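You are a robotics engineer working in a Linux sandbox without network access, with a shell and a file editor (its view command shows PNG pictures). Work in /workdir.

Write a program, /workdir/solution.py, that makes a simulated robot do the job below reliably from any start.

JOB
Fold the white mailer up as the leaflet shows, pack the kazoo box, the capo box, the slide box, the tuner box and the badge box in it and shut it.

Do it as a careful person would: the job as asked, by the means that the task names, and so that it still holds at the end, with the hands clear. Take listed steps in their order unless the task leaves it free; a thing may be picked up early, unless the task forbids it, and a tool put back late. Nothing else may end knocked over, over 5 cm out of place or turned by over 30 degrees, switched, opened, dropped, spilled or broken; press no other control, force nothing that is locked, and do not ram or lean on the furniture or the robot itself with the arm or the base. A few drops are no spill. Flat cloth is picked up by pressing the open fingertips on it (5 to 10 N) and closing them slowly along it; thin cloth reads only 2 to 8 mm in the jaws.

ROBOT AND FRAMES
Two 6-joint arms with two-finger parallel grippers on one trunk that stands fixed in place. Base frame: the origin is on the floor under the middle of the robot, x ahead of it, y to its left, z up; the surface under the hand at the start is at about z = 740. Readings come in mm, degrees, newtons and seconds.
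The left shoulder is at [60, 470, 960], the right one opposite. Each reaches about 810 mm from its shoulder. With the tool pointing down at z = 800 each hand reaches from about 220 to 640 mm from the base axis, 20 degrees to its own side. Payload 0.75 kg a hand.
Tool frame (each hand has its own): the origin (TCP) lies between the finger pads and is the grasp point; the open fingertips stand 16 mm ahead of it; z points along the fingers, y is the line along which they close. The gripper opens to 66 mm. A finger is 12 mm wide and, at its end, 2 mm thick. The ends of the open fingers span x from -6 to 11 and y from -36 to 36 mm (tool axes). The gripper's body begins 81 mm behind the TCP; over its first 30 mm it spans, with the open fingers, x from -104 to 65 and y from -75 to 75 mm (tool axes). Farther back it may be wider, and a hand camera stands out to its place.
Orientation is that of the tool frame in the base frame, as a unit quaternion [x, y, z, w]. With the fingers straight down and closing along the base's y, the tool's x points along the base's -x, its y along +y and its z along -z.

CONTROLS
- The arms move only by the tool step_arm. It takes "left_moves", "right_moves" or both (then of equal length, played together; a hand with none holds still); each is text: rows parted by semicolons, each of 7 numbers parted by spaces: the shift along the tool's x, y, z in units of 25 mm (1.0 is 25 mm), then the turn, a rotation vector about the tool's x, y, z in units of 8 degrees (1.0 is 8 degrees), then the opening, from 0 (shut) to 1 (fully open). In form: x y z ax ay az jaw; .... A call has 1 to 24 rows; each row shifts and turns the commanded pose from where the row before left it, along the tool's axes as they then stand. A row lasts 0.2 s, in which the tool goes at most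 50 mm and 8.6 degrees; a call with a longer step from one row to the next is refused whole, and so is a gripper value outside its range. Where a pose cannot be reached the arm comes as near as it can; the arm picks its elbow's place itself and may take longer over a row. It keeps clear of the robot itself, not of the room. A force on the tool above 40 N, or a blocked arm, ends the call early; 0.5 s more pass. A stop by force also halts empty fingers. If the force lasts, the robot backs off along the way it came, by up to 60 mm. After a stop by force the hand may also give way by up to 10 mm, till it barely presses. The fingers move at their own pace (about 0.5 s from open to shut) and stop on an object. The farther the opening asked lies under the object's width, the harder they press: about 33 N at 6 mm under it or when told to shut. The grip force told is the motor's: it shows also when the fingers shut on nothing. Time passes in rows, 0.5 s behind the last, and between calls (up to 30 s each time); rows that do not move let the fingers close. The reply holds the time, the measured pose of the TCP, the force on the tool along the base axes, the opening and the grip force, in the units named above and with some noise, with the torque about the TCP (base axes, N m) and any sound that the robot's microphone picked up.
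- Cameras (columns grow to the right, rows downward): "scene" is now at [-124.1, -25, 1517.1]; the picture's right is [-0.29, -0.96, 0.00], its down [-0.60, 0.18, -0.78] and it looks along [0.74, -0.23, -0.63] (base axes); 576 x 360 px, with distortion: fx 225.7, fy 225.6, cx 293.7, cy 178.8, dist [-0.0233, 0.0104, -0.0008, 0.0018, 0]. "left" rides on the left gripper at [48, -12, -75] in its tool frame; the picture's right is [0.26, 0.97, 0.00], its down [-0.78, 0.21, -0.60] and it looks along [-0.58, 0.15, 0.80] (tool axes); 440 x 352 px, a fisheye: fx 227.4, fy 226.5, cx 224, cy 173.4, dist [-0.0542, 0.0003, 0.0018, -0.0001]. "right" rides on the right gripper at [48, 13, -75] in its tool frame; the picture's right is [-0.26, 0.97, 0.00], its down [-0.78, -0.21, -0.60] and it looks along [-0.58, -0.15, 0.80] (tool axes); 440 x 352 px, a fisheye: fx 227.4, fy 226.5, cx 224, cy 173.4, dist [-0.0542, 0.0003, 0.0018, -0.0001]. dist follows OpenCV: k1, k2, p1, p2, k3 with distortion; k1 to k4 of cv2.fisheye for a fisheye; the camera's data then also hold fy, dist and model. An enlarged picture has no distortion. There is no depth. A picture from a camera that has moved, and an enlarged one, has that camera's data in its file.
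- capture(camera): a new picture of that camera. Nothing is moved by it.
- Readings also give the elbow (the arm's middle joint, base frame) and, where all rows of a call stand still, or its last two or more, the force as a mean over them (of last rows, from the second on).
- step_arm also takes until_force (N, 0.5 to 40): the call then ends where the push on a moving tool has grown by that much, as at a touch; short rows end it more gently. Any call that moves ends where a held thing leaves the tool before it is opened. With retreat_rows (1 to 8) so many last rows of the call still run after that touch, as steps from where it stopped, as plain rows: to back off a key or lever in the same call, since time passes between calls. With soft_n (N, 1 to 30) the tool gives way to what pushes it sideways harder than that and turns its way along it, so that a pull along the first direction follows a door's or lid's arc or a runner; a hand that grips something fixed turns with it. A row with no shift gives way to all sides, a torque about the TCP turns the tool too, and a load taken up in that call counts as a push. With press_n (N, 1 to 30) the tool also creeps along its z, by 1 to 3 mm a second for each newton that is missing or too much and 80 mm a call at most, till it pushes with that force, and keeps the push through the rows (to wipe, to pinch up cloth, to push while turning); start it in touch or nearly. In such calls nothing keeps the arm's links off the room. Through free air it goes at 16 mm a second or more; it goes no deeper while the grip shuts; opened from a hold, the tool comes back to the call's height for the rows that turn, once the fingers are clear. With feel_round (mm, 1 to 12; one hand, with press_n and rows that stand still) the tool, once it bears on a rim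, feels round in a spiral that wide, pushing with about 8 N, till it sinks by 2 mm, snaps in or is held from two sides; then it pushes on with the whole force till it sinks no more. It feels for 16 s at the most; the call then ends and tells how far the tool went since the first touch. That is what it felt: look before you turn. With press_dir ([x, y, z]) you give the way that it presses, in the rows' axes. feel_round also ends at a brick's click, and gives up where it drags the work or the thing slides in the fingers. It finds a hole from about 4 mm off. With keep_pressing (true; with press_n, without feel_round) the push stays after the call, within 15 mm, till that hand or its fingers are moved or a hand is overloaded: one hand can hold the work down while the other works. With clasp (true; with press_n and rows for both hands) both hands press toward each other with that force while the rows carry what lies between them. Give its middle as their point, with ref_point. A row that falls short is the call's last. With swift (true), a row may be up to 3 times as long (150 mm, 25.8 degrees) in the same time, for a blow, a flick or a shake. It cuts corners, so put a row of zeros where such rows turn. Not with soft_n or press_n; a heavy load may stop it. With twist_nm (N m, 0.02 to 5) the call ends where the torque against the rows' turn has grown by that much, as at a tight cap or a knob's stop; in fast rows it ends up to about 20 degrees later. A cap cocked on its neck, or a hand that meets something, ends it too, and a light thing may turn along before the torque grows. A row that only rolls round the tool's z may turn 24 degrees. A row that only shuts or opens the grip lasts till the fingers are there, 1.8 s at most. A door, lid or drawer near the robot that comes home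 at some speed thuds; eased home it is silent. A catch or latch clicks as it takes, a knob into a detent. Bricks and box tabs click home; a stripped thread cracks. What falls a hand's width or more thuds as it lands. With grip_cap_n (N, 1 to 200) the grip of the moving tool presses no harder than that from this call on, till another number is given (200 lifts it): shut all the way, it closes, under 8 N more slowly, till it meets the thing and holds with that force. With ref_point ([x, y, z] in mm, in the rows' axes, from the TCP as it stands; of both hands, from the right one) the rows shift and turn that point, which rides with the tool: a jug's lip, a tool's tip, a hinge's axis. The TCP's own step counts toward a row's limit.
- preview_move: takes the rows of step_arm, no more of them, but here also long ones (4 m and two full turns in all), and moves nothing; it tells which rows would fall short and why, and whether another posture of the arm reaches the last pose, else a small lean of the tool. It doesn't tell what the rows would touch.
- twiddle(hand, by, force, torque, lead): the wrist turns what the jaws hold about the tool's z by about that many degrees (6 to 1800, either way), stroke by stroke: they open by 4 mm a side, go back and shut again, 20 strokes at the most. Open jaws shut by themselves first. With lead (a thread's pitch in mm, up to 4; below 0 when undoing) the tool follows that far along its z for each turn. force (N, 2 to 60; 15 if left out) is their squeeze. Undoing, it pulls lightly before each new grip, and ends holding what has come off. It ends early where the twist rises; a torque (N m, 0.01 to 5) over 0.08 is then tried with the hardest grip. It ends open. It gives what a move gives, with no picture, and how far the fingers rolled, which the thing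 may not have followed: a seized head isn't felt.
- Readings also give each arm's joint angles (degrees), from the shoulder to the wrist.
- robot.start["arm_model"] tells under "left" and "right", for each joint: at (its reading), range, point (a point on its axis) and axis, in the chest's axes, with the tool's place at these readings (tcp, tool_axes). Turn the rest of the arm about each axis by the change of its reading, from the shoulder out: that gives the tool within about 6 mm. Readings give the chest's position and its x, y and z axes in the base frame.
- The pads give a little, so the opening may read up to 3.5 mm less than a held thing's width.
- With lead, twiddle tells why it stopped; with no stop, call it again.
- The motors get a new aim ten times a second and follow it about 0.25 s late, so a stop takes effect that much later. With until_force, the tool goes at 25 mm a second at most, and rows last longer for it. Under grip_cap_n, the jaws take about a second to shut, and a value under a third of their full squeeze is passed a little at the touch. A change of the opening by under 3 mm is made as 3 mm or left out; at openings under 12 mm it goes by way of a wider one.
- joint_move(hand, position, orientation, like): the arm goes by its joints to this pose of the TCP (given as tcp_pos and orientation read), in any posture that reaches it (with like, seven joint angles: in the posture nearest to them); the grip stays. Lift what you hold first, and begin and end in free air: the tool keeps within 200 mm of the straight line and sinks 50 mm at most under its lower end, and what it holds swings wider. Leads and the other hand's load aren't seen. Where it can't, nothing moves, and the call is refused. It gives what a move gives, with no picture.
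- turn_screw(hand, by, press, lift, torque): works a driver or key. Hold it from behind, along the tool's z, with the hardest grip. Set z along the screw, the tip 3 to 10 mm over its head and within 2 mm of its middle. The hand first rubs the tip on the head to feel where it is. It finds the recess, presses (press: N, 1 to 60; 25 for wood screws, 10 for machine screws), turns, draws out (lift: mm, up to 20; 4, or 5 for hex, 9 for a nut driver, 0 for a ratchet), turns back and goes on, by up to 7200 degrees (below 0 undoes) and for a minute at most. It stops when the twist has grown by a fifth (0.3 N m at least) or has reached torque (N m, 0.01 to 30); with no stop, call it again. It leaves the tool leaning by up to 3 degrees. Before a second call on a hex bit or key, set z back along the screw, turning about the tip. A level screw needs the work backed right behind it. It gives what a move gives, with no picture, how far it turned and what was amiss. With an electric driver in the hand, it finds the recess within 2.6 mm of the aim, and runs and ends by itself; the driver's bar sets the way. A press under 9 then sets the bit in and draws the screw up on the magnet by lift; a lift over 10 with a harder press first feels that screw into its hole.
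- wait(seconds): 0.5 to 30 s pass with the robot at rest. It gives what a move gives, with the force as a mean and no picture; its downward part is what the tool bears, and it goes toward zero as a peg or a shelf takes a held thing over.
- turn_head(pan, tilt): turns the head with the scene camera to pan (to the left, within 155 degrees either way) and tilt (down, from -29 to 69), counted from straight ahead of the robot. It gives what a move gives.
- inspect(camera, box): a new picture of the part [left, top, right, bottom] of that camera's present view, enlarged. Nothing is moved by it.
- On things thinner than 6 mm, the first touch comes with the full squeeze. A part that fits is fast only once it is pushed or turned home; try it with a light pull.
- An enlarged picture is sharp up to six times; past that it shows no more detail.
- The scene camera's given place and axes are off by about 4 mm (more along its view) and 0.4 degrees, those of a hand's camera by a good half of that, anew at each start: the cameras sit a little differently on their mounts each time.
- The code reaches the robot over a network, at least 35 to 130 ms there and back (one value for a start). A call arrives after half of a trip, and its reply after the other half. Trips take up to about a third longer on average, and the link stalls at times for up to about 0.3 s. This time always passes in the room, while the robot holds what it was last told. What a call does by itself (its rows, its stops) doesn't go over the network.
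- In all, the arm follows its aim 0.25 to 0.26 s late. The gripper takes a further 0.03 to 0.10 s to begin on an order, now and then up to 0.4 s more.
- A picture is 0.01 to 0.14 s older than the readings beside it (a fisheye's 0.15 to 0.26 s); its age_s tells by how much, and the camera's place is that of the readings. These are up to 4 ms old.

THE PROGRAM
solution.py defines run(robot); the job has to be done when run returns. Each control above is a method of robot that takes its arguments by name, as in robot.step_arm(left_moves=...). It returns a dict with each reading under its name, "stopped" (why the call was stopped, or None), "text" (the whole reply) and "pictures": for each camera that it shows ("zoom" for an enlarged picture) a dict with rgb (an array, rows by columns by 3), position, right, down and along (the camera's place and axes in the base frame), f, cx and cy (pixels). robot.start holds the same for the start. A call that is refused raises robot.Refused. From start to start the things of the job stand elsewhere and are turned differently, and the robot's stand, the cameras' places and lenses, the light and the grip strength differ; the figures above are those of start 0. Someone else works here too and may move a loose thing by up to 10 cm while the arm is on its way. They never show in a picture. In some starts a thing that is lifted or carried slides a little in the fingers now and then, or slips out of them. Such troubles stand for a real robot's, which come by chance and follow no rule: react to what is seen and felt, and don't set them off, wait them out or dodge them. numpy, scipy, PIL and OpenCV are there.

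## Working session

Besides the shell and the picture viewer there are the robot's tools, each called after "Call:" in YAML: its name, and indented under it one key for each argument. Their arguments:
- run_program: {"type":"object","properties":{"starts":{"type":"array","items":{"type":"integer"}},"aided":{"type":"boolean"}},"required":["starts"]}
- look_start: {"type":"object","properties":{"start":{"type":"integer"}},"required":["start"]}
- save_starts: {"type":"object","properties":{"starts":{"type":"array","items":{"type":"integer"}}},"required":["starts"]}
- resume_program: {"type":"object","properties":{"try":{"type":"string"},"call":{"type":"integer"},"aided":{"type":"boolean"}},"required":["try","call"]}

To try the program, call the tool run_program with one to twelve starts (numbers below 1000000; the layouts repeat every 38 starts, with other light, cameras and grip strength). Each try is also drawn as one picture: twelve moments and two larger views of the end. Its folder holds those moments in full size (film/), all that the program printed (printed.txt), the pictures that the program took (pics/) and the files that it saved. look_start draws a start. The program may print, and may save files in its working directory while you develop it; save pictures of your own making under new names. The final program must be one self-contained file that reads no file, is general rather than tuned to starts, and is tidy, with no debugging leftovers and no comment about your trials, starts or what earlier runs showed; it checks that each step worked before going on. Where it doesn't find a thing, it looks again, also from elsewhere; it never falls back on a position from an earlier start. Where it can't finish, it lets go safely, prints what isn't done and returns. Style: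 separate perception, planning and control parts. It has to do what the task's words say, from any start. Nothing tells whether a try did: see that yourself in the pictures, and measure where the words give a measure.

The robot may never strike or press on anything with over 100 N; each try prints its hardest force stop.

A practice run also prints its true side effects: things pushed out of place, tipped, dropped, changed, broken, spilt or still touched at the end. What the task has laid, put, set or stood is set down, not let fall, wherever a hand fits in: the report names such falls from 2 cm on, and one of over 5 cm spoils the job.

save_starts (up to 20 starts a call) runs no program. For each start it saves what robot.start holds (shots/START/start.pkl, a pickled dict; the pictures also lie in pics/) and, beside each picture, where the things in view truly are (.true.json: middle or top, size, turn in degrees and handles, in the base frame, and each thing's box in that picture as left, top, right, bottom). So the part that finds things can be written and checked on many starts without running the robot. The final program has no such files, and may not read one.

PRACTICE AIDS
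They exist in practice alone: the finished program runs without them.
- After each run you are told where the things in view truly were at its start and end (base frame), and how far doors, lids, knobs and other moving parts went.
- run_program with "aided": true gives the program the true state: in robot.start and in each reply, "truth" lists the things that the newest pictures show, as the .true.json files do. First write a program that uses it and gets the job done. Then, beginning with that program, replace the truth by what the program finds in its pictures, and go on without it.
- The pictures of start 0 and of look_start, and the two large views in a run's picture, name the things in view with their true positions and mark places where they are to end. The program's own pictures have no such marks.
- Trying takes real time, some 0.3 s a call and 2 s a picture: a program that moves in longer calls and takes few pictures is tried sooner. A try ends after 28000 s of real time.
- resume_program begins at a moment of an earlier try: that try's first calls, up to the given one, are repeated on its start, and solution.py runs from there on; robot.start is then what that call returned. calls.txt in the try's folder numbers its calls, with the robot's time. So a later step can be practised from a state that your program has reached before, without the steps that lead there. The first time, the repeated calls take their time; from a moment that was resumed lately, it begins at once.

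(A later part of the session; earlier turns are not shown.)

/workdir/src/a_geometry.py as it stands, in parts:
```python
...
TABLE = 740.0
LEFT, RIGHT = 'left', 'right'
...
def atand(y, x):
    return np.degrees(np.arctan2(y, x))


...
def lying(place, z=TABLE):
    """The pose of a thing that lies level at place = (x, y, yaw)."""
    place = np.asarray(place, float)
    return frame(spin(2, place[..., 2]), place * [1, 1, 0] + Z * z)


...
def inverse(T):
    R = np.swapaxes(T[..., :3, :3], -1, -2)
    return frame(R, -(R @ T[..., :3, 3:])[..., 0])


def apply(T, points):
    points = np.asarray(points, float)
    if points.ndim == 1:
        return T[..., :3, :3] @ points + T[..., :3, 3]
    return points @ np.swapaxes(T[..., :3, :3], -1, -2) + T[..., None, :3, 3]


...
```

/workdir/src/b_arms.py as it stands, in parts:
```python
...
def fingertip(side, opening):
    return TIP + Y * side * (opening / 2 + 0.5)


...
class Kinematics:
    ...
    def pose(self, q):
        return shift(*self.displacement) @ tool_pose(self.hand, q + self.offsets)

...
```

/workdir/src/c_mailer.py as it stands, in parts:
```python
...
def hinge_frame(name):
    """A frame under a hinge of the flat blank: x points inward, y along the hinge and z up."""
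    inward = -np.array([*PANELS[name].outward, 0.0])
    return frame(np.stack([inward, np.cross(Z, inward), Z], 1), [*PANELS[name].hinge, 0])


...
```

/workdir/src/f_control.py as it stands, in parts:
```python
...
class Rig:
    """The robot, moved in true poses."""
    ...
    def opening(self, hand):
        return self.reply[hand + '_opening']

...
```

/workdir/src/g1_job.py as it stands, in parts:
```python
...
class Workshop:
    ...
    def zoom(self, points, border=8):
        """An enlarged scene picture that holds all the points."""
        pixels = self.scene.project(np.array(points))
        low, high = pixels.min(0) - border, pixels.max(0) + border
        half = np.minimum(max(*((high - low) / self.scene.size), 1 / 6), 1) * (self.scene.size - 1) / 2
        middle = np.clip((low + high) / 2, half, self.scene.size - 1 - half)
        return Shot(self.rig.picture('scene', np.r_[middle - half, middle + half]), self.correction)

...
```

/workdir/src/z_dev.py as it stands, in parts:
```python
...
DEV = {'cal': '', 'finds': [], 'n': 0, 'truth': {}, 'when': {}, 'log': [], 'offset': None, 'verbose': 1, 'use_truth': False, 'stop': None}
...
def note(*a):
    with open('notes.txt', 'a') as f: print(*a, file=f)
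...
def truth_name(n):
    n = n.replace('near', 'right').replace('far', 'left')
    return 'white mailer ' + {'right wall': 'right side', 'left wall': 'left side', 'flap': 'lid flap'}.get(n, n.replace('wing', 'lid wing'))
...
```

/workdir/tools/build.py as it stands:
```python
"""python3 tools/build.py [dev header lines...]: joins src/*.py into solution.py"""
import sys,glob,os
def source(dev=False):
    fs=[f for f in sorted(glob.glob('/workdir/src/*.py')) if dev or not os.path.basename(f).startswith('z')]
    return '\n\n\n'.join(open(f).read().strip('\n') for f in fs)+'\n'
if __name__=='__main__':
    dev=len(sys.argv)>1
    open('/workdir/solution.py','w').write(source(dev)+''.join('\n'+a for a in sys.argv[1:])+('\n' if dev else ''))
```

```bash
cd /workdir; sed -n 1,300p src/e2_strokes.py
```

```text
# ======================================================================================================
# Planning: the strokes of the hands, in the mailer's frame
# ======================================================================================================

AMPLE = 12.0        # leeway beyond which a place or variant is no better
LID_CREASED = 20


def leaning(angle, toward):
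    """A finger direction that is turned from straight down toward a level direction."""
    return toward * sind(angle) - Z * cosd(angle)


class Stroke:
    """One hand's way of doing one thing to the mailer. It has variants, of which the first are preferred."""
    hand, variants = RIGHT, [1, -1]
    base, variant, arm = np.eye(4), None, None

    def keys(self):
        """Poses that outline the stroke."""
        raise NotImplementedError

    def merits(self, arms, room, poses):
        """The leeway of each variant for each pose of the mailer."""
        self.base, paths = np.eye(4), []
        for self.variant in self.variants:
            paths.append(self.keys())
        paths = np.array(paths)
        grazing = apply(paths, HAND_CORNERS)[..., 2].min((1, 2)) < 2
        leeway = in_batches(lambda some: ease(arms[self.hand], room, some[:, None, None] @ paths), poses, 200)
        return np.minimum(leeway, AMPLE) - 100 * grazing - 0.4 * np.arange(len(paths)) / 2

    def bind(self, arms, room, pose):
        """Picks the best variant, and from now on gives poses in the base frame."""
        merits = self.merits(arms, room, pose[None])[0]
        self.base, self.variant, self.arm = pose, self.variants[merits.argmax()], arms[self.hand]
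        return self


class Straddle(Stroke):
    """One finger pins the card inside a hinge while the other takes the panel by its edge and folds it.

    A low panel is lifted by leaning the hand with the edge stuck to the outer finger; a steep one is pushed over.
    The path is a list of (lean, opening). In a section across the hinge, u runs inward from it.
    """
    variants = [(sign, roll) for roll in (0, 8, -8, 16, -16, 24, -24) for sign in (1, -1)]
    FLAT, STEEP, LANDING_LEAN = 7, 43, -6.5

    def __init__(self, crease, angle):
        self.hinge, self.length, self.angle = hinge_frame(crease.panel), crease.length, angle
        self.flat, self.lifting = angle < self.FLAT, angle < self.STEEP
        if self.flat:
            self.variants = self.variants[:6]
        self.pin = min(64 + self.edge(angle)[0], self.length + 9)
        if self.lifting:
            self.pin = min(self.pin - 2.5, crease.widest_pin)
            self.path = self.lifting_path(crease.first_lean if self.flat else crease.lean)
        else:
            self.path = self.pushing_path(crease.overbend)

    def edge(self, angle, face=-1):
        """The section point of the panel's free edge, on its outer (-1) or inner (1) face."""
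        return np.array([-self.length * cosd(angle) + face * CARD / 2 * sind(angle),
                         CARD / 2 + self.length * sind(angle) + face * CARD / 2 * cosd(angle)])

    def lifting_path(self, last_lean):
        lean = np.arange(0, last_lean + 0.1, 1.5)
        height = max(self.length * sind(self.angle) - CARD, 0)
        u, z = self.pin + height * sind(lean), CARD / 2 + height * cosd(lean)
        along = z * sind(lean) - u * cosd(lean)
        opening = np.sqrt(np.maximum(along ** 2 - u ** 2 - z ** 2 + self.length ** 2, 0)) - along - 0.087 * height
        return list(zip(lean, np.minimum(opening, FULL_OPENING)))

    def pushing_path(self, last_angle):
        path, pin, radius = [], np.array([self.pin, CARD]), min(0.62 * self.length, 0.75 * self.pin)

        def from_finger(point, lean):
            return (point - pin) @ [-cosd(lean), sind(lean)], (point - pin) @ [sind(lean), cosd(lean)]

        def gap(angle, lean):
            across, up = from_finger(self.edge(angle, 1), lean)
            return across + 0.087 * up

        for angle in np.arange(self.angle, last_angle + 0.1, 3.0):
            outward = -np.array([sind(angle), cosd(angle)])
            touch = np.array([-radius * cosd(angle), CARD / 2 + radius * sind(angle)]) + CARD / 2 * outward - pin
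            lean = np.clip(min((angle - max(self.angle, 60)) * 0.8, atand(touch[1], -touch[0])), 0, 46)
            while angle > 120 and gap(angle, lean) < 2 and lean < 46:
                lean += 0.5
            if angle > 120 and gap(angle, lean) < 0:
                break
            across, up = from_finger(self.edge(angle), lean)
            opening = across - 0.087 * max(up, 0) if angle - lean < 95 else (
                (CARD / 2 - outward @ [self.pin, CARD / 2]) / (outward @ [-cosd(lean), sind(lean)]))
            path.append((lean, min(opening, FULL_OPENING)))
        return path

    def pad(self, opening):
        """The part of the inner finger that bears on the card."""
        sign, roll = self.variant
        return fingertip(sign, opening) - 6 * np.sign(roll) * X

    def at(self, lean=0.0, opening=FULL_OPENING, z=1.0, back=0.0):
        sign, roll = self.variant
        R = pointing(np.zeros(3), leaning(lean, -X), sign * X)[:3, :3] @ spin(1, roll)
        return self.base @ self.hinge @ frame(R, np.array([self.pin - back, 0, z]) - R @ self.pad(opening))

    def inward(self):
        return (self.base @ self.hinge)[:3, 0]

    def on_outer_finger(self, lean):
        return self.at(lean, z=max(-2 - FULL_OPENING * sind(lean), 1))

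    def start_at(self, lean):
        """Makes the path begin at the lean at which both fingers were felt to bear."""
        self.path = [(a + lean + 1.5, opening) for a, opening in self.path]

    def clear_path(self):
        """The path, as far as the arm can follow it and the gripper's body stays off the table."""
        poses = np.array([self.at(*step) for step in self.path])
        clear = (apply(poses, HAND_CORNERS)[..., 2].min(1) > TABLE + 5) & (joint_leeway(joint_path(self.arm, poses)) > -1)
        clear[:4] = True
        return np.array(self.path)[np.logical_and.accumulate(clear)]

    def way_back(self, path, pose, opening):
        """From where the hand has got to on the path, to the open hand nearly upright."""
        lean = atand(-self.inward() @ pose[:3, 2], -pose[2, 2])
        if self.lifting:
            steps = [(lean, d) for d in np.arange(min(opening, 65), FULL_OPENING, 3)]
            steps += [(a, FULL_OPENING) for a in np.arange(lean, 5, -5)]
        else:
            steps = [(lean, opening)] + [(a, d) for a, d in path[::-2] if d > opening]
        return np.array([(min(a, 45 + d / 8), d) for a, d in steps + [(steps[-1][0], FULL_OPENING)]])

    def keys(self):
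        steps = [step for step in self.path if step[0] < 47]
        first = self.LANDING_LEAN if self.flat else 0
        return [self.at(first, z=85), self.at(first, z=4)] + [self.at(*steps[i]) for i in (len(steps) // 3, 2 * len(steps) // 3, -1)]


class EarRoll(Stroke):
    """Pinches an ear from above and swings it far in, past where it is to rest."""
    OVERBEND, RADIUS, DEPTH, WALL = 158, 42, 13, 83

    def __init__(self, side, end, angles):
        self.name, self.wall, self.side, self.end = f'{side} {end} ear', f'{side} wall', SIDES[side], -1 if end == 'front' else 1
        self.angle = angles[self.name]
        held = np.array([self.side * (156.8 - self.DEPTH / 2), self.end * (EAR_Y + self.RADIUS), CARD / 2])
        drawn = apply(folded(self.name, angles), held) - apply(folded(self.name, {**angles, self.wall: self.WALL}), held)
        self.drawn = shift(*drawn[:2])

    def at(self, angle, depth=DEPTH):
        point = np.array([self.side * (156.8 - depth), self.end * (EAR_Y + self.RADIUS), CARD / 2])
        return (self.base @ self.drawn @ folded(self.name, {self.wall: self.WALL, self.name: angle})
                @ pointing(point, -self.side * X, self.variant * Z))

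    def keys(self):
        return [self.at(self.angle, -50)] + [self.at(a) for a in np.linspace(self.angle, self.OVERBEND, 5)]


class WallGrip(Stroke):
    """Pinches a side wall from above, to hold or to move the whole mailer."""
    variants = [(sign, lean) for lean in (0, 15, -15, 30, -30) for sign in (1, -1)]
    DEPTH = 23

    def __init__(self, side, y, angle, stations, last_angle=None):
        self.name, self.side, self.y, self.angle = f'{side} wall', SIDES[side], y, angle
        self.stations, self.last_angle = stations, last_angle or angle

    def at(self, angle=None, depth=DEPTH, moved=np.eye(4)):
        sign, lean = self.variant
        point = np.array([self.side * (SIDE_X + SIDE_LENGTH - depth), self.y, CARD / 2])
        return (self.base @ moved @ folded(self.name, {self.name: self.angle if angle is None else angle})
                @ pointing(point, -self.side * X * cosd(lean) - Y * sind(lean), sign * Z))

    def keeps_off(self, card):
        """Drops the variants in which the hand's body would touch the card, and tells whether any are left."""
        clear = []
        for self.variant in self.variants:
            if (card.query(apply(self.at(), HAND_SPHERES[:, :3]))[0] > HAND_SPHERES[:, 3]).all():
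                clear.append(self.variant)
        self.variants = clear
        return bool(clear)

    def keys(self):
        last = self.at(self.last_angle, moved=self.stations[-1])
        return [shift(z=65) @ self.at(), *(self.at(moved=moved) for moved in self.stations), last, shift(z=65) @ last]


class Drag(Stroke):
    """Slides the flat blank with shut fingertips pressed on its base."""
    variants = [(heading, lean) for lean in (0, 25, -25) for heading in (0, 90, 180, 270)]

    def __init__(self, stations):
        self.stations = stations

    def at(self, moved, z):
        heading, lean = self.variant
        R = spin(2, heading)
        return self.base @ moved @ pointing(np.array([0, 70, z]), leaning(lean, R @ X), R @ Y)

    def keys(self):
        return [self.at(self.stations[0], 80), self.at(self.stations[-1], 80)] + [self.at(moved, 4) for moved in self.stations]


class FrontRoll(Stroke):
    """The shut left fingers get under the creased end, lift the front wall and push the inner wall over it.

    Meanwhile the right hand may slide the tray toward the left arm. Steps are (u, z, share of the slide).
    """
    hand, variants = LEFT, [1]
    ALONG, LEAN = 72, 33

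    def __init__(self, curl, slide):
        self.slide = slide
        if curl > 55:       # rolled before and sprung back: the front wall only has to be held upright
            self.approach = [(-135, 100, 0), (-115, 40, 0), (-80, 30, 0)]
            self.lift = [(-60, 32, 0.3), (-45, 34, 0.6), (-30, 37, 0.9), (-20, 40, 1)]
            self.erect, self.turn_in, self.leave = [(-4, 42, 1)], [], [(-30, 50, 1), (-60, 120, 1)]
            return
        end_u, end_z = -53 - 61 * cosd(curl), CARD / 2 + 61 * sind(curl)
        touch = min(end_u - 5 + (end_z - 11.3) * 0.445, -100)
        self.approach = [(-135, 100, 0), (-130, 40, 0), (touch - 15, 9, 0)]
        self.lift = [(touch + 3, 9, 0), (touch + 11, 22, 0)] + self.arc(22, 82)
        self.erect, self.turn_in = self.arc(92, 102) + self.over(135, 155), self.over(165, 215)
        self.leave = [(15, 72, 1), (-60, 120, 1)]

    @staticmethod
    def arc(first, last):
        angle = np.arange(first, last + 1, 10)
        radius = np.interp(angle, [20, 35, 50, 75, 100], [92, 83, 78, 78, 86])
        return list(zip(-radius * cosd(angle), CARD / 2 + radius * sind(angle), np.interp(angle, [32, 62, 82], [0, 0.6, 1])))

    @staticmethod
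    def over(first, last):
        return [(3 - 40 * cosd(a) - 4 * sind(a), 57 + 40 * sind(a) - 4 * cosd(a), 1) for a in range(first, last + 1, 10)]

    def fine_steps(self, steps):
        return np.vstack([np.linspace(a, b, int(norm(np.subtract(a, b) * [1, 1, self.slide]) / 5) + 2)[1:]
                          for a, b in zip(steps, steps[1:])])

    def moved(self, share):
        return shift(y=-self.slide * share)

    def at(self, u, z, share):
        return (self.base @ self.moved(share) @ hinge_frame('front wall')
                @ pointing(np.array([u, -self.ALONG, z]), leaning(self.LEAN, X), Y))

    def keys(self):
        return [self.at(*step) for step in self.approach + self.lift[3::2] + (self.turn_in[1::2] or self.erect)]


class TuckIn(Stroke):
    """Straddles the front wall and draws the inner wall down against it. Steps are (u, z, lean, opening)."""
    variants = [-1]
    ALONG = -50
    HOVER = [(65, 125, 25, 66), (42, 90, 25, 66)]
    LAND = [(48, 50, 25, 66), (47, 40, 25, 66), (44, 31, 22, 66)]
    DRAW = [(44, 31, 22, 66), (37, 21, 15, 54), (27, 13, 10, 36), (18, 10, 5, 20), (9, 10, 0, 9)]

    def __init__(self, slide=0):
        self.moved = shift(y=-slide)

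    def at(self, u, z, lean, opening):
        return self.base @ self.moved @ hinge_frame('front wall') @ pointing(
            np.array([u, -self.ALONG, z]), leaning(lean, -X), self.variant * X, fingertip(self.variant, opening))

    def rebase(self, pose):
        self.base, self.moved = pose, np.eye(4)

    def astride(self, u, z, lean=0):
        return self.at(u, z, lean, -1)

    def keys(self):
        return [self.at(*step) for step in self.HOVER + self.DRAW[::2]] + [self.astride(14, 100), self.astride(6, 7, 20)]


class Clamp(Stroke):
    """The left hand holds the tray down by its near wall."""
    hand, variants = LEFT, [1]

    def at(self, depth, back=0):
        return self.base @ pointing(np.array([SIDE_X, -35 - back, 53.5 - depth]), leaning(42, Y), X)

    def keys(self):
        return [self.at(-70, 30), self.at(20), self.at(-40, 120)]


class EarFlatten(Stroke):
    """Sweeps a back ear flat against its side wall, so that it springs back to a right angle."""
    variants = [-1]
    OVERBEND = 184

    def __init__(self, side, angle):
        self.side, self.name, self.wall, self.angle = SIDES[side], f'{side} back ear', f'{side} wall', angle

    def at(self, angle, up=0):
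        point = apply(folded(self.name, {self.wall: 89, self.name: angle}), [self.side * 156.8, EAR_Y + 40, -8])
        return self.base @ pointing(point + up * Z, leaning(15, -Y), self.variant * X, TIP - 18 * Z)
```

```bash
cd /workdir/tools; cat sh.py; for r in 072_start0 072_start11 072_start21 072_start6 063_start0 063_start21 063_start24 063_start7 082_start6; do echo $r; grep -A6 "^roll_front" ../runs/$r/notes.txt | grep -v "^fold\|^move" | cut -c1-130 | head -8; done
```

```text
"""sh.py RUN call call ...: montage of the pictures taken at (or first after) these calls"""
from S import *
D=glob.glob(f'/workdir/runs/{sys.argv[1]}*')[0]+'/'; m=picmap(D); ims=[]
for c in sys.argv[2:]:
    k=min(k for k in m if k>=int(c)); im=cv2.resize(cv2.imread(m[k]),(576,360)); cv2.putText(im,str(k),(5,20),0,.6,(0,255,255),2); ims.append(im)
n=2 if len(ims)<=4 else 3
while len(ims)%n: ims.append(ims[0]*0)
im=np.vstack([np.hstack(ims[i:i+n]) for i in range(0,len(ims),n)])
cv2.imwrite('/workdir/view/a.png',im if n==2 else cv2.resize(im,None,fx=.85,fy=.85,interpolation=cv2.INTER_AREA))
072_start0
roll_front_wall @410 t=719
  look 415 (453,-269,189.9)  
  look 427 (443,-192,186.9) FW=56 wt=52 iw=8 nw=68 ffe=80 
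  look 434 (442,-188,186.9) FW=90 wt=91 iw=18 nw=89 nfe=90 fw=92 ffe=99 
tuck_in @435 t=767
heard 460 click, click
  look 466 (448,-191,186.4) wt=81 iw=98 fw=89 ffe=90 
072_start11
roll_front_wall @452 t=762
  look 467 (395,-208,188.2) FW=54 wt=52 iw=10 nw=75 nfe=77 
  look 474 (395,-200,189.0) FW=90 wt=69 iw=35 nw=92 nfe=90 fw=91 ffe=113 
tuck_in @475 t=805
heard 492 click, click
  look 498 (397,-207,188.8) wt=80 iw=100 nw=89 fw=89 ffe=90 
072_start21
roll_front_wall @381 t=669
  look 396 (407,-217,182.9) FW=57 wt=45 iw=15 nw=70 nfe=75 ffe=78 
  look 403 (407,-211,183.2) FW=90 wt=68 iw=35 nw=92 nfe=90 fw=90 ffe=111 
tuck_in @404 t=715
heard 421 click, click
  look 427 (408,-218,182.6) wt=80 iw=99 nw=89 ffe=90 
072_start6
063_start0
063_start21
roll_front_wall @445 t=775
  look 460 (400,-213,183.1) FW=63 wt=9 iw=45 nw=74 nfe=80 ffe=82 
  look 467 (400,-211,183.3) FW=89 wt=11 iw=97 nw=80 nfe=90 fw=80 ffe=89 
tuck_in @468 t=820
  look 485 (401,-233,182.5) FW=52 wt=19 iw=71 bw=-2 nw=77 nfe=78 fw=82 ffe=81 
SETBACK the front wall stands at 52 degrees only
let_go @486 t=856
--
063_start24
roll_front_wall @513 t=894
  look 528 (408,-205,188.2) FW=58 wt=50 iw=8 nw=75 nfe=79 ffe=81 
  look 535 (408,-185,187.3) FW=86 wt=71 iw=49 nw=87 nfe=89 nbe=58 fw=87 ffe=89 
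tuck_in @536 t=937
  look 554 (419,-175,188.0) wt=59 iw=79  tilt 14
latch @555 t=977
  look 572 (373,-166,188.0) wt=50 iw=85  tilt 5
063_start7
082_start6
roll_front_wall @502 t=856
  look 516 (381,-247,188.2) FW=57 wt=51 iw=8 nw=72 nfe=77 ffe=79 ERR [ 1.8  0.6 -0.4] {'FW': 14, 'wt': -30}
  look 523 (380,-244,187.9) FW=86 wt=92 iw=12 nw=89 nfe=89 fw=92 ffe=101 unclear ERR [0.4 0.4 0. ] {'ffe': -11}
tuck_in @524 t=908
heard 549 click, click
  look 556 (380,-249,187.7) FW=90 wt=80 iw=100 fw=89 ffe=90 
```

```bash
cd /workdir/runs; for r in 082_start11 082_start21 082_start6 072_start11 072_start21; do echo $r; grep -A5 "^fold wall top" $r/notes.txt | grep "wt=\|iw=\|touch\|level" | cut -c1-130 ; done; cd ../tools; sed -n 300,400p ../src/e2_strokes.py | grep -n "class " ; python3 sh.py 082_start11 480 525 531 
```

```text
082_start11
  touch rise -1.3 push 28 reads 29 in 3
  level -2.0
  look 429 (445,-356,191.7) wt=6 iw=10 
  touch rise -1.8 push 19 reads 22 in 3
  look 444 (445,-359,191.9) wt=7 iw=19 
082_start21
  touch rise -0.2 push 25 reads 29 in 3
  level -2.5
  look 368 (445,-351,173.3) wt=13 
  touch rise -0.8 push 18 reads 23 in 3
  look 381 (445,-354,173.2) wt=19 
  touch rise -0.4 push 18 reads 21 in 3
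  look 396 (444,-363,174.1) wt=22 
082_start6
  touch rise -0.6 push 21 reads 28 in 2
  level -2.0
  look 474 (377,-497,169.7) wt=14 
  touch rise -1.2 push 17 reads 21 in 2
  look 488 (376,-500,170.1) wt=21 
072_start11
  level -2.5
  look 410 (454,-346,200.5) wt=12 
  look 423 (454,-352,201.2) wt=17 
  look 436 (456,-357,201.6) wt=20 iw=2 
072_start21
  level -2.0
  look 354 (434,-361,182.9) wt=11 iw=3 
  look 366 (434,-365,183.5) wt=17 iw=5 
6:class LidLift(Stroke):
25:class LidPush(Stroke):
68:class FlapTuck(Stroke):
92:class Packing(Stroke):
```

View /workdir/view/a.png

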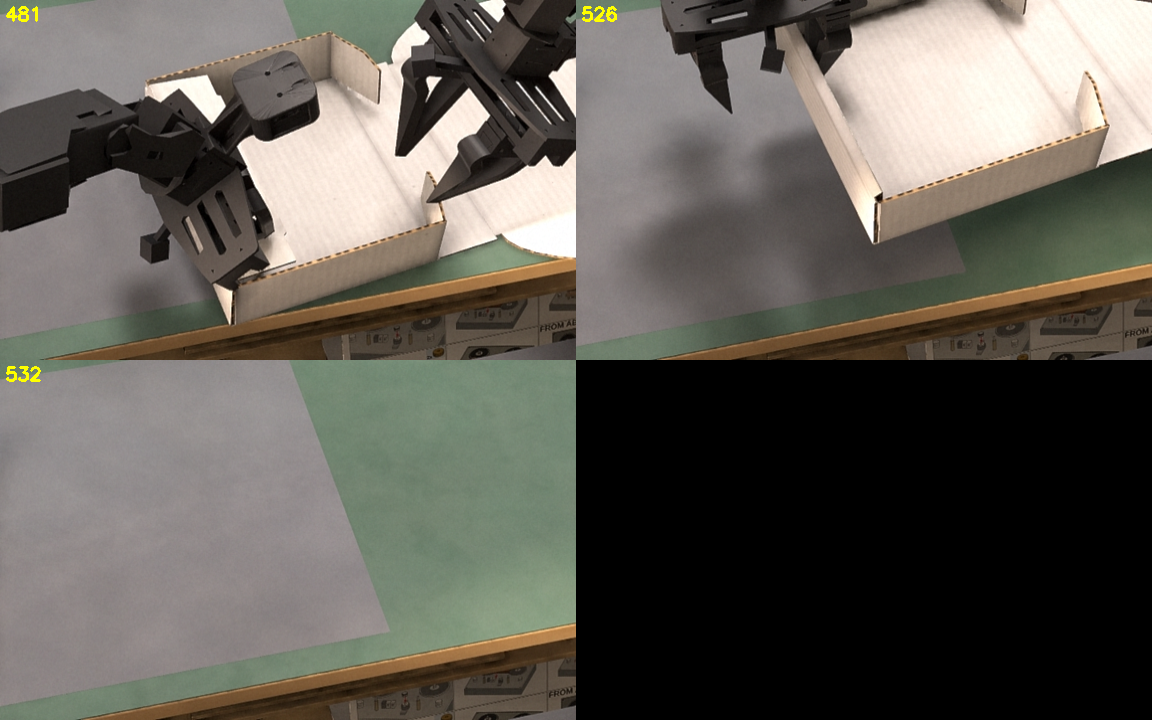

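```bash
cd /workdir; cat >> src/zz_exp.py <<'E'
def watch(method, hinge, names, at=(0, -90, 30), rows=24, hands=(RIGHT,)):
    """after every step_arm inside a method: a close scene zoom, true angles, fingertips in the true hinge frame"""
    f = getattr(Job, method)
    def g(w, *a, **k):
        call = Rig.call; Rig.ROWS_PER_CALL = rows
        def c(rig, name, **kw):
            r = call(rig, name, **kw)
            if name == 'step_arm' and any(h + '_moves' in kw for h in hands) and min(rig.pose(h)[2, 3] for h in hands) < TABLE + 130:
                Rig.call = call; w.zoom([apply(w.mailer.pose, at)], 0); Rig.call = c; T = DEV['truth']; m = T['white mailer']
                F = DEV['offset'] @ lying([*m['centre'][:2], m['yaw']]) @ hinge_frame(hinge); s = ''
                for h in hands:
                    P = inverse(F) @ rig.pose(h); d = rig.opening(h); t = sorted([apply(P, fingertip(s, d)) for s in (1, -1)], key=lambda p: -p[0])
                    s += ' %s in %s out %s lean %.0f d %.1f g %.0f F %s' % (h[0], t[0], t[1][[0, 2]], atand(-P[0, 2], -P[2, 2]), d, r[h + '_finger_force'], np.round(F[:3, :3].T @ r[h + '_contact_force']))
                note('   ', DEV['n'], ' '.join('%.0f' % T[truth_name(n)]['now'] for n in names), 'tilt %.0f' % m['tilt'], s)
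            return r
        Rig.call = c
        try: return f(w, *a, **k)
        finally: Rig.call = call; Rig.ROWS_PER_CALL = 24
    setattr(Job, method, g)
FRONT = ['front wall', 'wall top', 'inner wall']
E
python3 tools/build.py "resumed('082_start11',459,'082_start21',412)" "only(1)" "watch('tuck_in','front wall',FRONT)"
```

```text
(no output)
```

Call:
resume_program:
  try: "082_start21"
  call: 412
  aided: true

```text
start 21: the program ran to its end; ended at 832 s after 87 calls; force stops 0; side effects: none; picture: runs/083_start21/film.png
truly, at the start (base frame, mm): white mailer middle [374.0, -350.0, 741.0], turned 154.0 degrees; kazoo box middle [401.0, 201.0, 760.0], turned 9.0 degrees; white mailer inside top [373.0, -352.0, 743.0], turned 154.0 degrees; capo box middle [408.0, 129.0, 759.0], turned 2.0 degrees; slide box middle [415.0, 56.0, 761.0], turned 11.0 degrees; tuner box middle [379.0, -25.0, 760.0], turned 3.0 degrees; badge box middle [467.0, -16.0, 758.0], turned 10.0 degrees; order board middle [412.0, 84.0, 744.0], turned 6.0 degrees; white mailer right front ear middle [305.0, -186.0, 741.0], turned to -0.0 degrees (shut 90.0, open 0.0); white mailer front wall middle [425.0, -244.0, 741.0], turned to -0.0 degrees (shut 90.0, open 0.0); white mailer wall top middle [438.0, -217.0, 741.0], turned to -0.0 degrees (shut 90.0, open 0.0); white mailer inner wall middle [451.0, -190.0, 741.0], turned to -0.0 degrees (shut 90.0, open 0.0); white mailer right side middle [254.0, -292.0, 741.0], turned to 0.0 degrees (shut 90.0, open 0.0); orange cloth middle [607.0, 144.0, 757.0], its own corners [[582.0, 241.0, 741.0], [616.0, 168.0, 741.0], [694.0, 56.0, 741.0], [521.0, 135.0, 741.0]], 29% lying open; white mailer left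 front ear middle [545.0, -302.0, 741.0], turned to -0.0 degrees (shut 90.0, open 0.0); mailer leaflet middle [670.0, -249.0, 873.0], turned -88.0 degrees
truly, at the end (base frame, mm): white mailer middle [401.0, -222.0, 741.0], turned -175.0 degrees; kazoo box middle [401.0, 201.0, 760.0], turned 9.0 degrees; white mailer inside top [401.0, -224.0, 743.0], turned -175.0 degrees; capo box middle [408.0, 129.0, 759.0], turned 2.0 degrees; slide box middle [415.0, 56.0, 761.0], turned 11.0 degrees; tuner box middle [379.0, -25.0, 760.0], turned 3.0 degrees; badge box middle [467.0, -16.0, 758.0], turned 10.0 degrees; white mailer right lid wing middle [299.0, -467.0, 742.0], turned to 0.2 degrees (shut 90.0, open 0.0); white mailer lid flap middle [431.0, -560.0, 742.0], turned to 0.0 degrees (shut 90.0, open 0.0); white mailer lid middle [421.0, -452.0, 741.0], turned to -0.0 degrees (shut 90.0, open 0.0); white mailer right back ear middle [330.0, -326.0, 769.0], turned to 72.0 degrees (shut 90.0, open 0.0); white mailer back wall middle [411.0, -340.0, 741.0], turned to 0.0 degrees (shut 90.0, open 0.0); white mailer left lid wing middle [544.0, -445.0, 742.0], turned to 0.2 degrees (shut 90.0, open 0.0); white mailer left back ear middle [488.0, -311.0, 769.0], turned to 73.5 degrees (shut 90.0, open 0.0); white mailer right side middle [294.0, -231.0, 768.0], turned to 88.8 degrees (shut 90.0, open 0.0)
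truly, parts that move: white mailer right front ear turns from 90 (shut) to 0 (open) degrees: -0 at the start, -13 to 119.6 on the way, 89.6 at the end; white mailer front wall turns from 90 (shut) to 0 (open) degrees: -0 at the start, -0.2 to 90.6 on the way, 89.6 at the end; white mailer wall top turns from 90 (shut) to 0 (open) degrees: -0 at the start, -0.1 to 79.6 on the way, 78.5 at the end; white mailer inner wall turns from 90 (shut) to 0 (open) degrees: -0 at the start, -1.3 to 110 on the way, 100.5 at the end; white mailer right side turns from 90 (shut) to 0 (open) degrees: 0 at the start, 0 to 140.6 on the way, 88.8 at the end; white mailer left front ear turns from 90 (shut) to 0 (open) degrees: -0 at the start, -1.9 to 120.2 on the way, 89.6 at the end; white mailer left side turns from 90 (shut) to 0 (open) degrees: 0 at the start, 0 to 135.6 on the way, 88.8 at the end; white mailer right back ear turns from 90 (shut) to 0 (open) degrees: 0 at the start, -13.2 to 114.4 on the way, 72 at the end
Stopping: too many attempts. Not done: front wall, latch, far wing, near wing, flap, back wall, packing, lid.
```

Call:
resume_program:
  try: "082_start11"
  call: 459
  aided: true

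```text
start 11: the program ran to its end; ended at 925 s after 115 calls; force stops 2, the hardest at 41 N; side effects: fanbox is still touched; fanbox inner is still touched; picture: runs/084_start11/film.png
truly, at the start (base frame, mm): white mailer middle [455.0, -205.0, 741.0], turned 173.0 degrees; kazoo box middle [346.0, 184.0, 760.0], turned 80.0 degrees; white mailer inside top [455.0, -206.0, 743.0], turned 173.0 degrees; capo box middle [417.0, 167.0, 759.0], turned 72.0 degrees; slide box middle [488.0, 149.0, 761.0], turned 82.0 degrees; tuner box middle [553.0, 89.0, 760.0], turned 74.0 degrees; badge box middle [573.0, 174.0, 758.0], turned 81.0 degrees; white mailer right side middle [323.0, -188.0, 741.0], turned to 0.0 degrees (shut 90.0, open 0.0); white mailer right front ear middle [338.0, -71.0, 741.0], turned to -0.0 degrees (shut 90.0, open 0.0); order board middle [461.0, 156.0, 744.0], turned 77.0 degrees; white mailer front wall middle [470.0, -87.0, 741.0], turned to -0.0 degrees (shut 90.0, open 0.0); white mailer right back ear middle [309.0, -304.0, 741.0], turned to 0.0 degrees (shut 90.0, open 0.0); white mailer wall top middle [474.0, -58.0, 741.0], turned to -0.0 degrees (shut 90.0, open 0.0); white mailer inner wall middle [478.0, -28.0, 741.0], turned to -0.0 degrees (shut 90.0, open 0.0); white mailer back wall middle [441.0, -322.0, 741.0], turned to -0.0 degrees (shut 90.0, open 0.0); white mailer left side middle [588.0, -221.0, 741.0], turned to 0.0 degrees (shut 90.0, open 0.0)
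truly, at the end (base frame, mm): white mailer middle [239.0, -662.0, 1048.0], turned 180.0 degrees; kazoo box middle [346.0, 184.0, 760.0], turned 80.0 degrees; white mailer inside top [239.0, -663.0, 1050.0], turned 180.0 degrees; capo box middle [417.0, 167.0, 759.0], turned 72.0 degrees; slide box middle [488.0, 149.0, 761.0], turned 82.0 degrees; tuner box middle [553.0, 89.0, 760.0], turned 74.0 degrees; badge box middle [573.0, 174.0, 758.0], turned 81.0 degrees; white mailer front wall middle [240.0, -569.0, 1069.0], turned to 90.4 degrees (shut 90.0, open 0.0); white mailer inner wall middle [240.0, -575.0, 1073.0], turned to 119.2 degrees (shut 90.0, open 0.0); white mailer wall top middle [240.0, -571.0, 1098.0], turned to 60.3 degrees (shut 90.0, open 0.0); white mailer left side middle [347.0, -661.0, 1075.0], turned to 88.0 degrees (shut 90.0, open 0.0); white mailer right front ear middle [162.0, -572.0, 1071.0], turned to 89.9 degrees (shut 90.0, open 0.0); white mailer right side middle [132.0, -660.0, 1075.0], turned to 88.0 degrees (shut 90.0, open 0.0); white mailer left back ear middle [319.0, -759.0, 1081.0], turned to 68.5 degrees (shut 90.0, open 0.0); white mailer back wall middle [239.0, -780.0, 1054.0], turned to -2.4 degrees (shut 90.0, open 0.0); white mailer right back ear middle [160.0, -756.0, 1081.0], turned to 74.0 degrees (shut 90.0, open 0.0)
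truly, parts that move: white mailer right side turns from 90 (shut) to 0 (open) degrees: 0 at the start, 0 to 144.6 on the way, 88 at the end; white mailer right front ear turns from 90 (shut) to 0 (open) degrees: -0 at the start, -17.2 to 128.2 on the way, 89.9 at the end; white mailer front wall turns from 90 (shut) to 0 (open) degrees: -0 at the start, -0.2 to 91.7 on the way, 90.4 at the end; white mailer right back ear turns from 90 (shut) to 0 (open) degrees: 0 at the start, -17.3 to 122.1 on the way, 74 at the end; white mailer wall top turns from 90 (shut) to 0 (open) degrees: -0 at the start, -0.1 to 61.9 on the way, 60.3 at the end; white mailer inner wall turns from 90 (shut) to 0 (open) degrees: -0 at the start, -0 to 123.5 on the way, 119.2 at the end; white mailer back wall turns from 90 (shut) to 0 (open) degrees: -0 at the start, -2.5 to 2 on the way, -2.4 at the end; white mailer left side turns from 90 (shut) to 0 (open) degrees: 0 at the start, 0 to 139.9 on the way, 88 at the end
Setback: the mailer is not to be seen.
Stopping: too many attempts. Not done: front wall, latch, far wing, near wing, flap, back wall, packing, lid.
```

```bash
cd /workdir/runs; cat 083*/notes.txt 084*/notes.txt | cut -c1-150
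```

```text
resumed 082_start21 412
roll_front_wall @412 t=716
  look 427 (395,-216,185.2) FW=58 wt=50 iw=8 nw=75 nfe=79 nbe=72 fw=76 ffe=79 fbe=74 
  look 434 (396,-214,185.4) FW=90 wt=69 iw=28 nw=92 nfe=90 fw=88 ffe=114 unclear ERR [ 0.8  0.  -0.3] {'nfe': -12, 'ffe': -39}
tuck_in @435 t=764
    438 89 73 28 tilt 0  r in [42.1 51.7 87.6] out [-18.3 115.9] lean 25 d 65.7 g 0 F [ 4. -8.  2.]
    440 89 74 28 tilt 0  r in [41.5 51.5 87.7] out [-18.9 115.9] lean 25 d 65.7 g 0 F [ 1. -3. -6.]
    442 89 74 28 tilt 0  r in [41.8 50.4 89.2] out [-18.6 117.5] lean 25 d 65.7 g 0 F [-5. 11. -2.]
    444 90 64 46 tilt 0  r in [47.3 53.6 44.2] out [-14.  70.] lean 23 d 65.5 g 0 F [  8. -11.  16.]
    447 90 70 105 tilt 0  r in [10.6 52.5 21.6] out [-2.1 21.7] lean 1 d 11.7 g 16 F [ 10. -13.  13.]
    449 90 70 110 tilt 0  r in [ 8.1 52.8 21.5] out [-1.1 21.5] lean 0 d 8.2 g 33 F [  8. -12.  13.]
    451 88 66 90 tilt 0  r in [26.4 51.3 15.8] out [-2.7 16. ] lean 0 d 28.1 g 2 F [-9. 11. -2.]
    453 88 66 90 tilt 0  r in [27.4 51.2 15.3] out [-2.6 15.4] lean 0 d 29.0 g 2 F [-5.  7. -4.]
    455 88 68 91 tilt 0  r in [27.5 49.2  3.1] out [-2.3  3.1] lean -0 d 28.8 g 2 F [ 1. -2. 13.]
    457 88 68 91 tilt 1  r in [27.3 49.6  7.9] out [-2.6  7.9] lean -0 d 28.9 g 2 F [ 3. -3. -6.]
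    459 90 70 110 tilt 1  r in [ 8.  49.7  9.2] out [-1.5  9.2] lean 0 d 8.5 g 21 F [-0.  0.  0.]
    461 90 70 110 tilt 0  r in [ 7.1 49.4  3.1] out [-2.5  3.1] lean -0 d 8.6 g 21 F [ 4. -5.  4.]
    463 90 71 109 tilt 0  r in [ 7.3 49.2  2.5] out [-2.5  3.3] lean 5 d 8.9 g 33 F [-6.  9.  4.]
    465 90 72 108 tilt 1  r in [ 7.3 49.3  5.2] out [-3.6  6.9] lean 9 d 10.0 g 34 F [-7. 12.  8.]
    467 90 72 109 tilt 1  r in [ 7.1 49.6  6.2] out [-7.9 10. ] lean 14 d 14.5 g 33 F [-6.  7. 10.]
    469 91 71 109 tilt 2  r in [ 8.3 50.3  7.1] out [-10.5  13.8] lean 20 d 19.0 g 33 F [-8.  7. 11.]
    471 90 70 108 tilt 0  r in [13.7 50.4 12.8] out [-17.4  12.9] lean 0 d 30.1 g 0 F [  7. -11.   2.]
    473 90 70 108 tilt 0  r in [13.7 50.9 13. ] out [-17.4  13. ] lean -0 d 30.1 g 0 F [ 5. -6.  2.]
    475 90 70 108 tilt 0  r in [13.8 50.4  3.1] out [-17.4   3. ] lean -0 d 30.2 g 0 F [ 4. -7. 11.]
    477 88 66 92 tilt 0  r in [27.6 48.5  5.7] out [-3.6  5.6] lean -0 d 30.2 g 0 F [ 4. -1. -4.]
    479 90 70 110 tilt 0  r in [ 7.4 49.3  8.3] out [-1.8  8.2] lean -0 d 8.2 g 22 F [ 3. -3.  0.]
    481 90 70 110 tilt 0  r in [ 7.5 49.5  6.8] out [-1.7  6.7] lean -0 d 8.2 g 22 F [ 10. -11.   9.]
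    483 90 74 106 tilt 0  r in [ 7.7 49.7  5.9] out [-2.   6.7] lean 4 d 8.7 g 23 F [-7.  9.  4.]
    485 90 75 105 tilt 0  r in [ 7.8 49.5  5.2] out [-3.8  7. ] lean 9 d 10.8 g 30 F [-8.  8.  6.]
heard 486 click, click
    487 90 80 101 tilt 1  r in [ 6.9 49.3  8. ] out [-7.5 11.6] lean 14 d 13.8 g 33 F [-9. 11.  9.]
    489 90 78 100 tilt 0  r in [22.5 48.1  4.3] out [-8.4  4.3] lean 0 d 29.9 g 0 F [  7. -11.   2.]
    491 90 78 100 tilt 0  r in [44.8 46.8  2.8] out [-22.    2.5] lean -0 d 65.8 g 0 F [-9. 11. -2.]
    493 90 78 100 tilt 0  r in [45.9 47.   2.8] out [-21.    2.4] lean -0 d 65.9 g 0 F [-8. 11. -3.]
    495 90 78 100 tilt 0  r in [45.4 49.5 99.1] out [-21.5  98.8] lean -0 d 65.9 g 0 F [ 1. -2. -6.]
  look 497 (400,-222,185.4) wt=78 iw=100 nw=89 ffe=90 
let_go @498 t=828
end 499 cpu 10
resumed 082_start11 459
roll_front_wall @459 t=777
  look 474 (403,-204,187.5) FW=63 wt=17 iw=34 nw=74 nfe=80 nbe=74 fw=78 ffe=80 fbe=69 ERR [ 2.  -0.8 -0.6] {'FW': -5, 'wt': 5}
  look 481 (401,-200,187.5) FW=90 wt=20 iw=75 nw=92 nfe=92 fw=80 ffe=99 unclear ERR [ 0.7 -0.9 -0.2] {'FW': -5, 'ffe': -9}
tuck_in @482 t=825
    485 87 20 88 tilt 0  r in [44.1 53.5 89. ] out [-16.3 117. ] lean 25 d 65.6 g 0 F [ 5. -9.  1.]
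    487 87 20 88 tilt 0  r in [42.6 50.8 89.2] out [-17.8 117.4] lean 25 d 65.6 g 0 F [-4.  8. -2.]
    489 89 18 103 tilt 0  r in [46.3 52.7 35.7] out [-15.1  61.2] lean 22 d 65.5 g 0 F [  7. -10.   8.]
    492 90 30 117 tilt 0  r in [23.5 55.2 32.7] out [-1.1 33.3] lean 1 d 23.6 g 28 F [ 11. -15.  22.]
    494 90 39 122 tilt 0  r in [16.9 54.4 30.7] out [-0.9 31.1] lean 2 d 16.8 g 19 F [ 4. -8. 18.]
    496 90 31 120 tilt 0  r in [29.1 51.8 18.7] out [-0.9 19.1] lean 1 d 29.0 g 4 F [-11.  11.   0.]
    498 90 31 120 tilt 0  r in [29.4 51.7 18.5] out [-0.6 18.9] lean 1 d 29.0 g 3 F [-9.  9. -1.]
    500 90 32 124 tilt 0  r in [29.  48.9  2.2] out [-0.8  2.2] lean -0 d 28.8 g 3 F [-1. -3. 13.]
    502 90 32 123 tilt 0  r in [28.2 49.8  5. ] out [-1.7  5. ] lean -0 d 28.9 g 3 F [-1.  2. -5.]
    504 90 58 122 tilt 1  r in [ 9.2 49.3  7. ] out [-0.1  7.1] lean 0 d 8.3 g 32 F [-1.  0. -5.]
    506 90 58 121 tilt 1  r in [ 8.8 49.2  2.3] out [-0.5  2.2] lean -0 d 8.3 g 32 F [2. 1. 6.]
    508 90 60 120 tilt 0  r in [ 8.8 49.3  1.8] out [-0.9  2.6] lean 4 d 8.7 g 32 F [-8.  9.  3.]
    510 90 60 119 tilt 1  r in [ 8.6 49.3  4.8] out [-2.   6.5] lean 9 d 9.8 g 32 F [-8. 11.  7.]
    512 90 61 119 tilt 2  r in [ 8.4 49.6  6. ] out [-5.6  9.6] lean 14 d 13.4 g 32 F [-9.  8.  8.]
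    514 90 61 119 tilt 2  r in [ 8.2 49.8  6.3] out [-9.5 12.5] lean 19 d 17.7 g 32 F [-7.  5. 10.]
    516 90 61 119 tilt 4  r in [ 8.5 50.5 10.4] out [-22.2  10.5] lean 0 d 29.7 g 0 F [  8. -10.   2.]
    518 90 61 119 tilt 4  r in [ 8.6 50.2 10.7] out [-22.1  10.6] lean -0 d 29.7 g 0 F [ 8. -9.  1.]
    520 90 61 118 tilt 2  r in [ 9.  51.2  1. ] out [-21.9   1. ] lean 0 d 29.9 g 1 F [0. 1. 8.]
    522 90 61 118 tilt 3  r in [ 8.3 50.2  2.9] out [-22.4   2.8] lean -0 d 29.7 g 0 F [ 2. -0. -6.]
    524 90 61 119 tilt 3  r in [ 9.  50.4  5. ] out [-0.2  4.9] lean -0 d 8.2 g 31 F [-3.  4.  0.]
    526 90 61 119 tilt 3  r in [ 9.3 50.7  1.5] out [0.1 1.4] lean -1 d 8.2 g 32 F [  8. -10.   4.]
    528 90 61 118 tilt 0  r in [ 8.9 50.9  0.6] out [-0.5  1.3] lean 5 d 8.4 g 32 F [-8. 10.  2.]
    530 90 62 118 tilt 1  r in [ 8.4 50.4  4.2] out [-1.9  5.8] lean 9 d 9.4 g 32 F [-9. 10.  8.]
    532 90 62 118 tilt 2  r in [ 8.1 50.6  5.9] out [-5.7  9.3] lean 14 d 13.2 g 32 F [-9.  8.  9.]
    534 90 61 118 tilt 2  r in [ 7.7 50.9  5.8] out [-9.9 12. ] lean 19 d 17.7 g 32 F [-7.  6. 10.]
    536 90 62 118 tilt 4  r in [ 8.9 50.2  9.9] out [-21.8  10. ] lean 0 d 29.7 g 0 F [  8. -10.   2.]
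    538 90 62 118 tilt 4  r in [ 9.3 50.9  9.8] out [-21.4   9.8] lean 0 d 29.7 g 0 F [  8. -10.   3.]
    540 90 62 118 tilt 2  r in [ 9.1 51.2  0.9] out [-21.8   0.9] lean 0 d 29.9 g 0 F [ 4. -4.  8.]
    542 90 62 118 tilt 3  r in [ 9.2 50.5  4. ] out [-21.5   3.9] lean -0 d 29.7 g 0 F [-1.  3. -6.]
    544 90 61 118 tilt 3  r in [ 9.  50.4  5. ] out [-0.2  5. ] lean -0 d 8.2 g 32 F [-3.  4.  0.]
    546 90 61 118 tilt 3  r in [ 9.  51.   1.4] out [-0.2  1.4] lean -0 d 8.2 g 32 F [  9. -10.   4.]
    548 90 61 118 tilt 0  r in [ 9.3 51.2  0.6] out [-0.   1.3] lean 5 d 8.4 g 32 F [-7. 11.  2.]
    550 90 62 118 tilt 1  r in [ 8.2 50.8  4.2] out [-2.1  5.9] lean 9 d 9.5 g 32 F [-9.  9.  7.]
    552 90 62 118 tilt 2  r in [ 8.1 50.9  5.1] out [-5.9  8.6] lean 14 d 13.5 g 32 F [-8. 10.  9.]
    554 90 61 118 tilt 2  r in [ 8.1 51.   5.5] out [-9.8 11.9] lean 19 d 18.0 g 32 F [-8.  6.  9.]
    556 90 62 118 tilt 4  r in [ 8.9 50.4  1.9] out [-22.1   1.8] lean -0 d 30.0 g 0 F [  8. -10.   2.]
    558 90 62 118 tilt 3  r in [ 8.4 50.   0.9] out [-58.5   0.5] lean -0 d 65.9 g 0 F [-9. 10. -2.]
    560 90 62 118 tilt 3  r in [ 9.  50.2  0.9] out [-57.9   0.5] lean -0 d 65.9 g 0 F [-8. 10. -4.]
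    562 90 61 118 tilt 4  r in [ 8.8 50.5 96.2] out [-58.2  95.9] lean -0 d 66.0 g 0 F [ 0. -0. -6.]
  look 567 (412,-245,187.4) wt=61 iw=118 bw=-2 nw=88 nfe=90 fw=88 ffe=90 LOST x5 ERR [-9.6 44.1 -0.1] {} tilt 3
  look 573 (237,-660,180.4)  LOST x5 ERR [164.6 459.2   6.9] {} tilt 3
SETBACK the mailer is not to be seen
let_go @574 t=918
end 574 cpu 34
```

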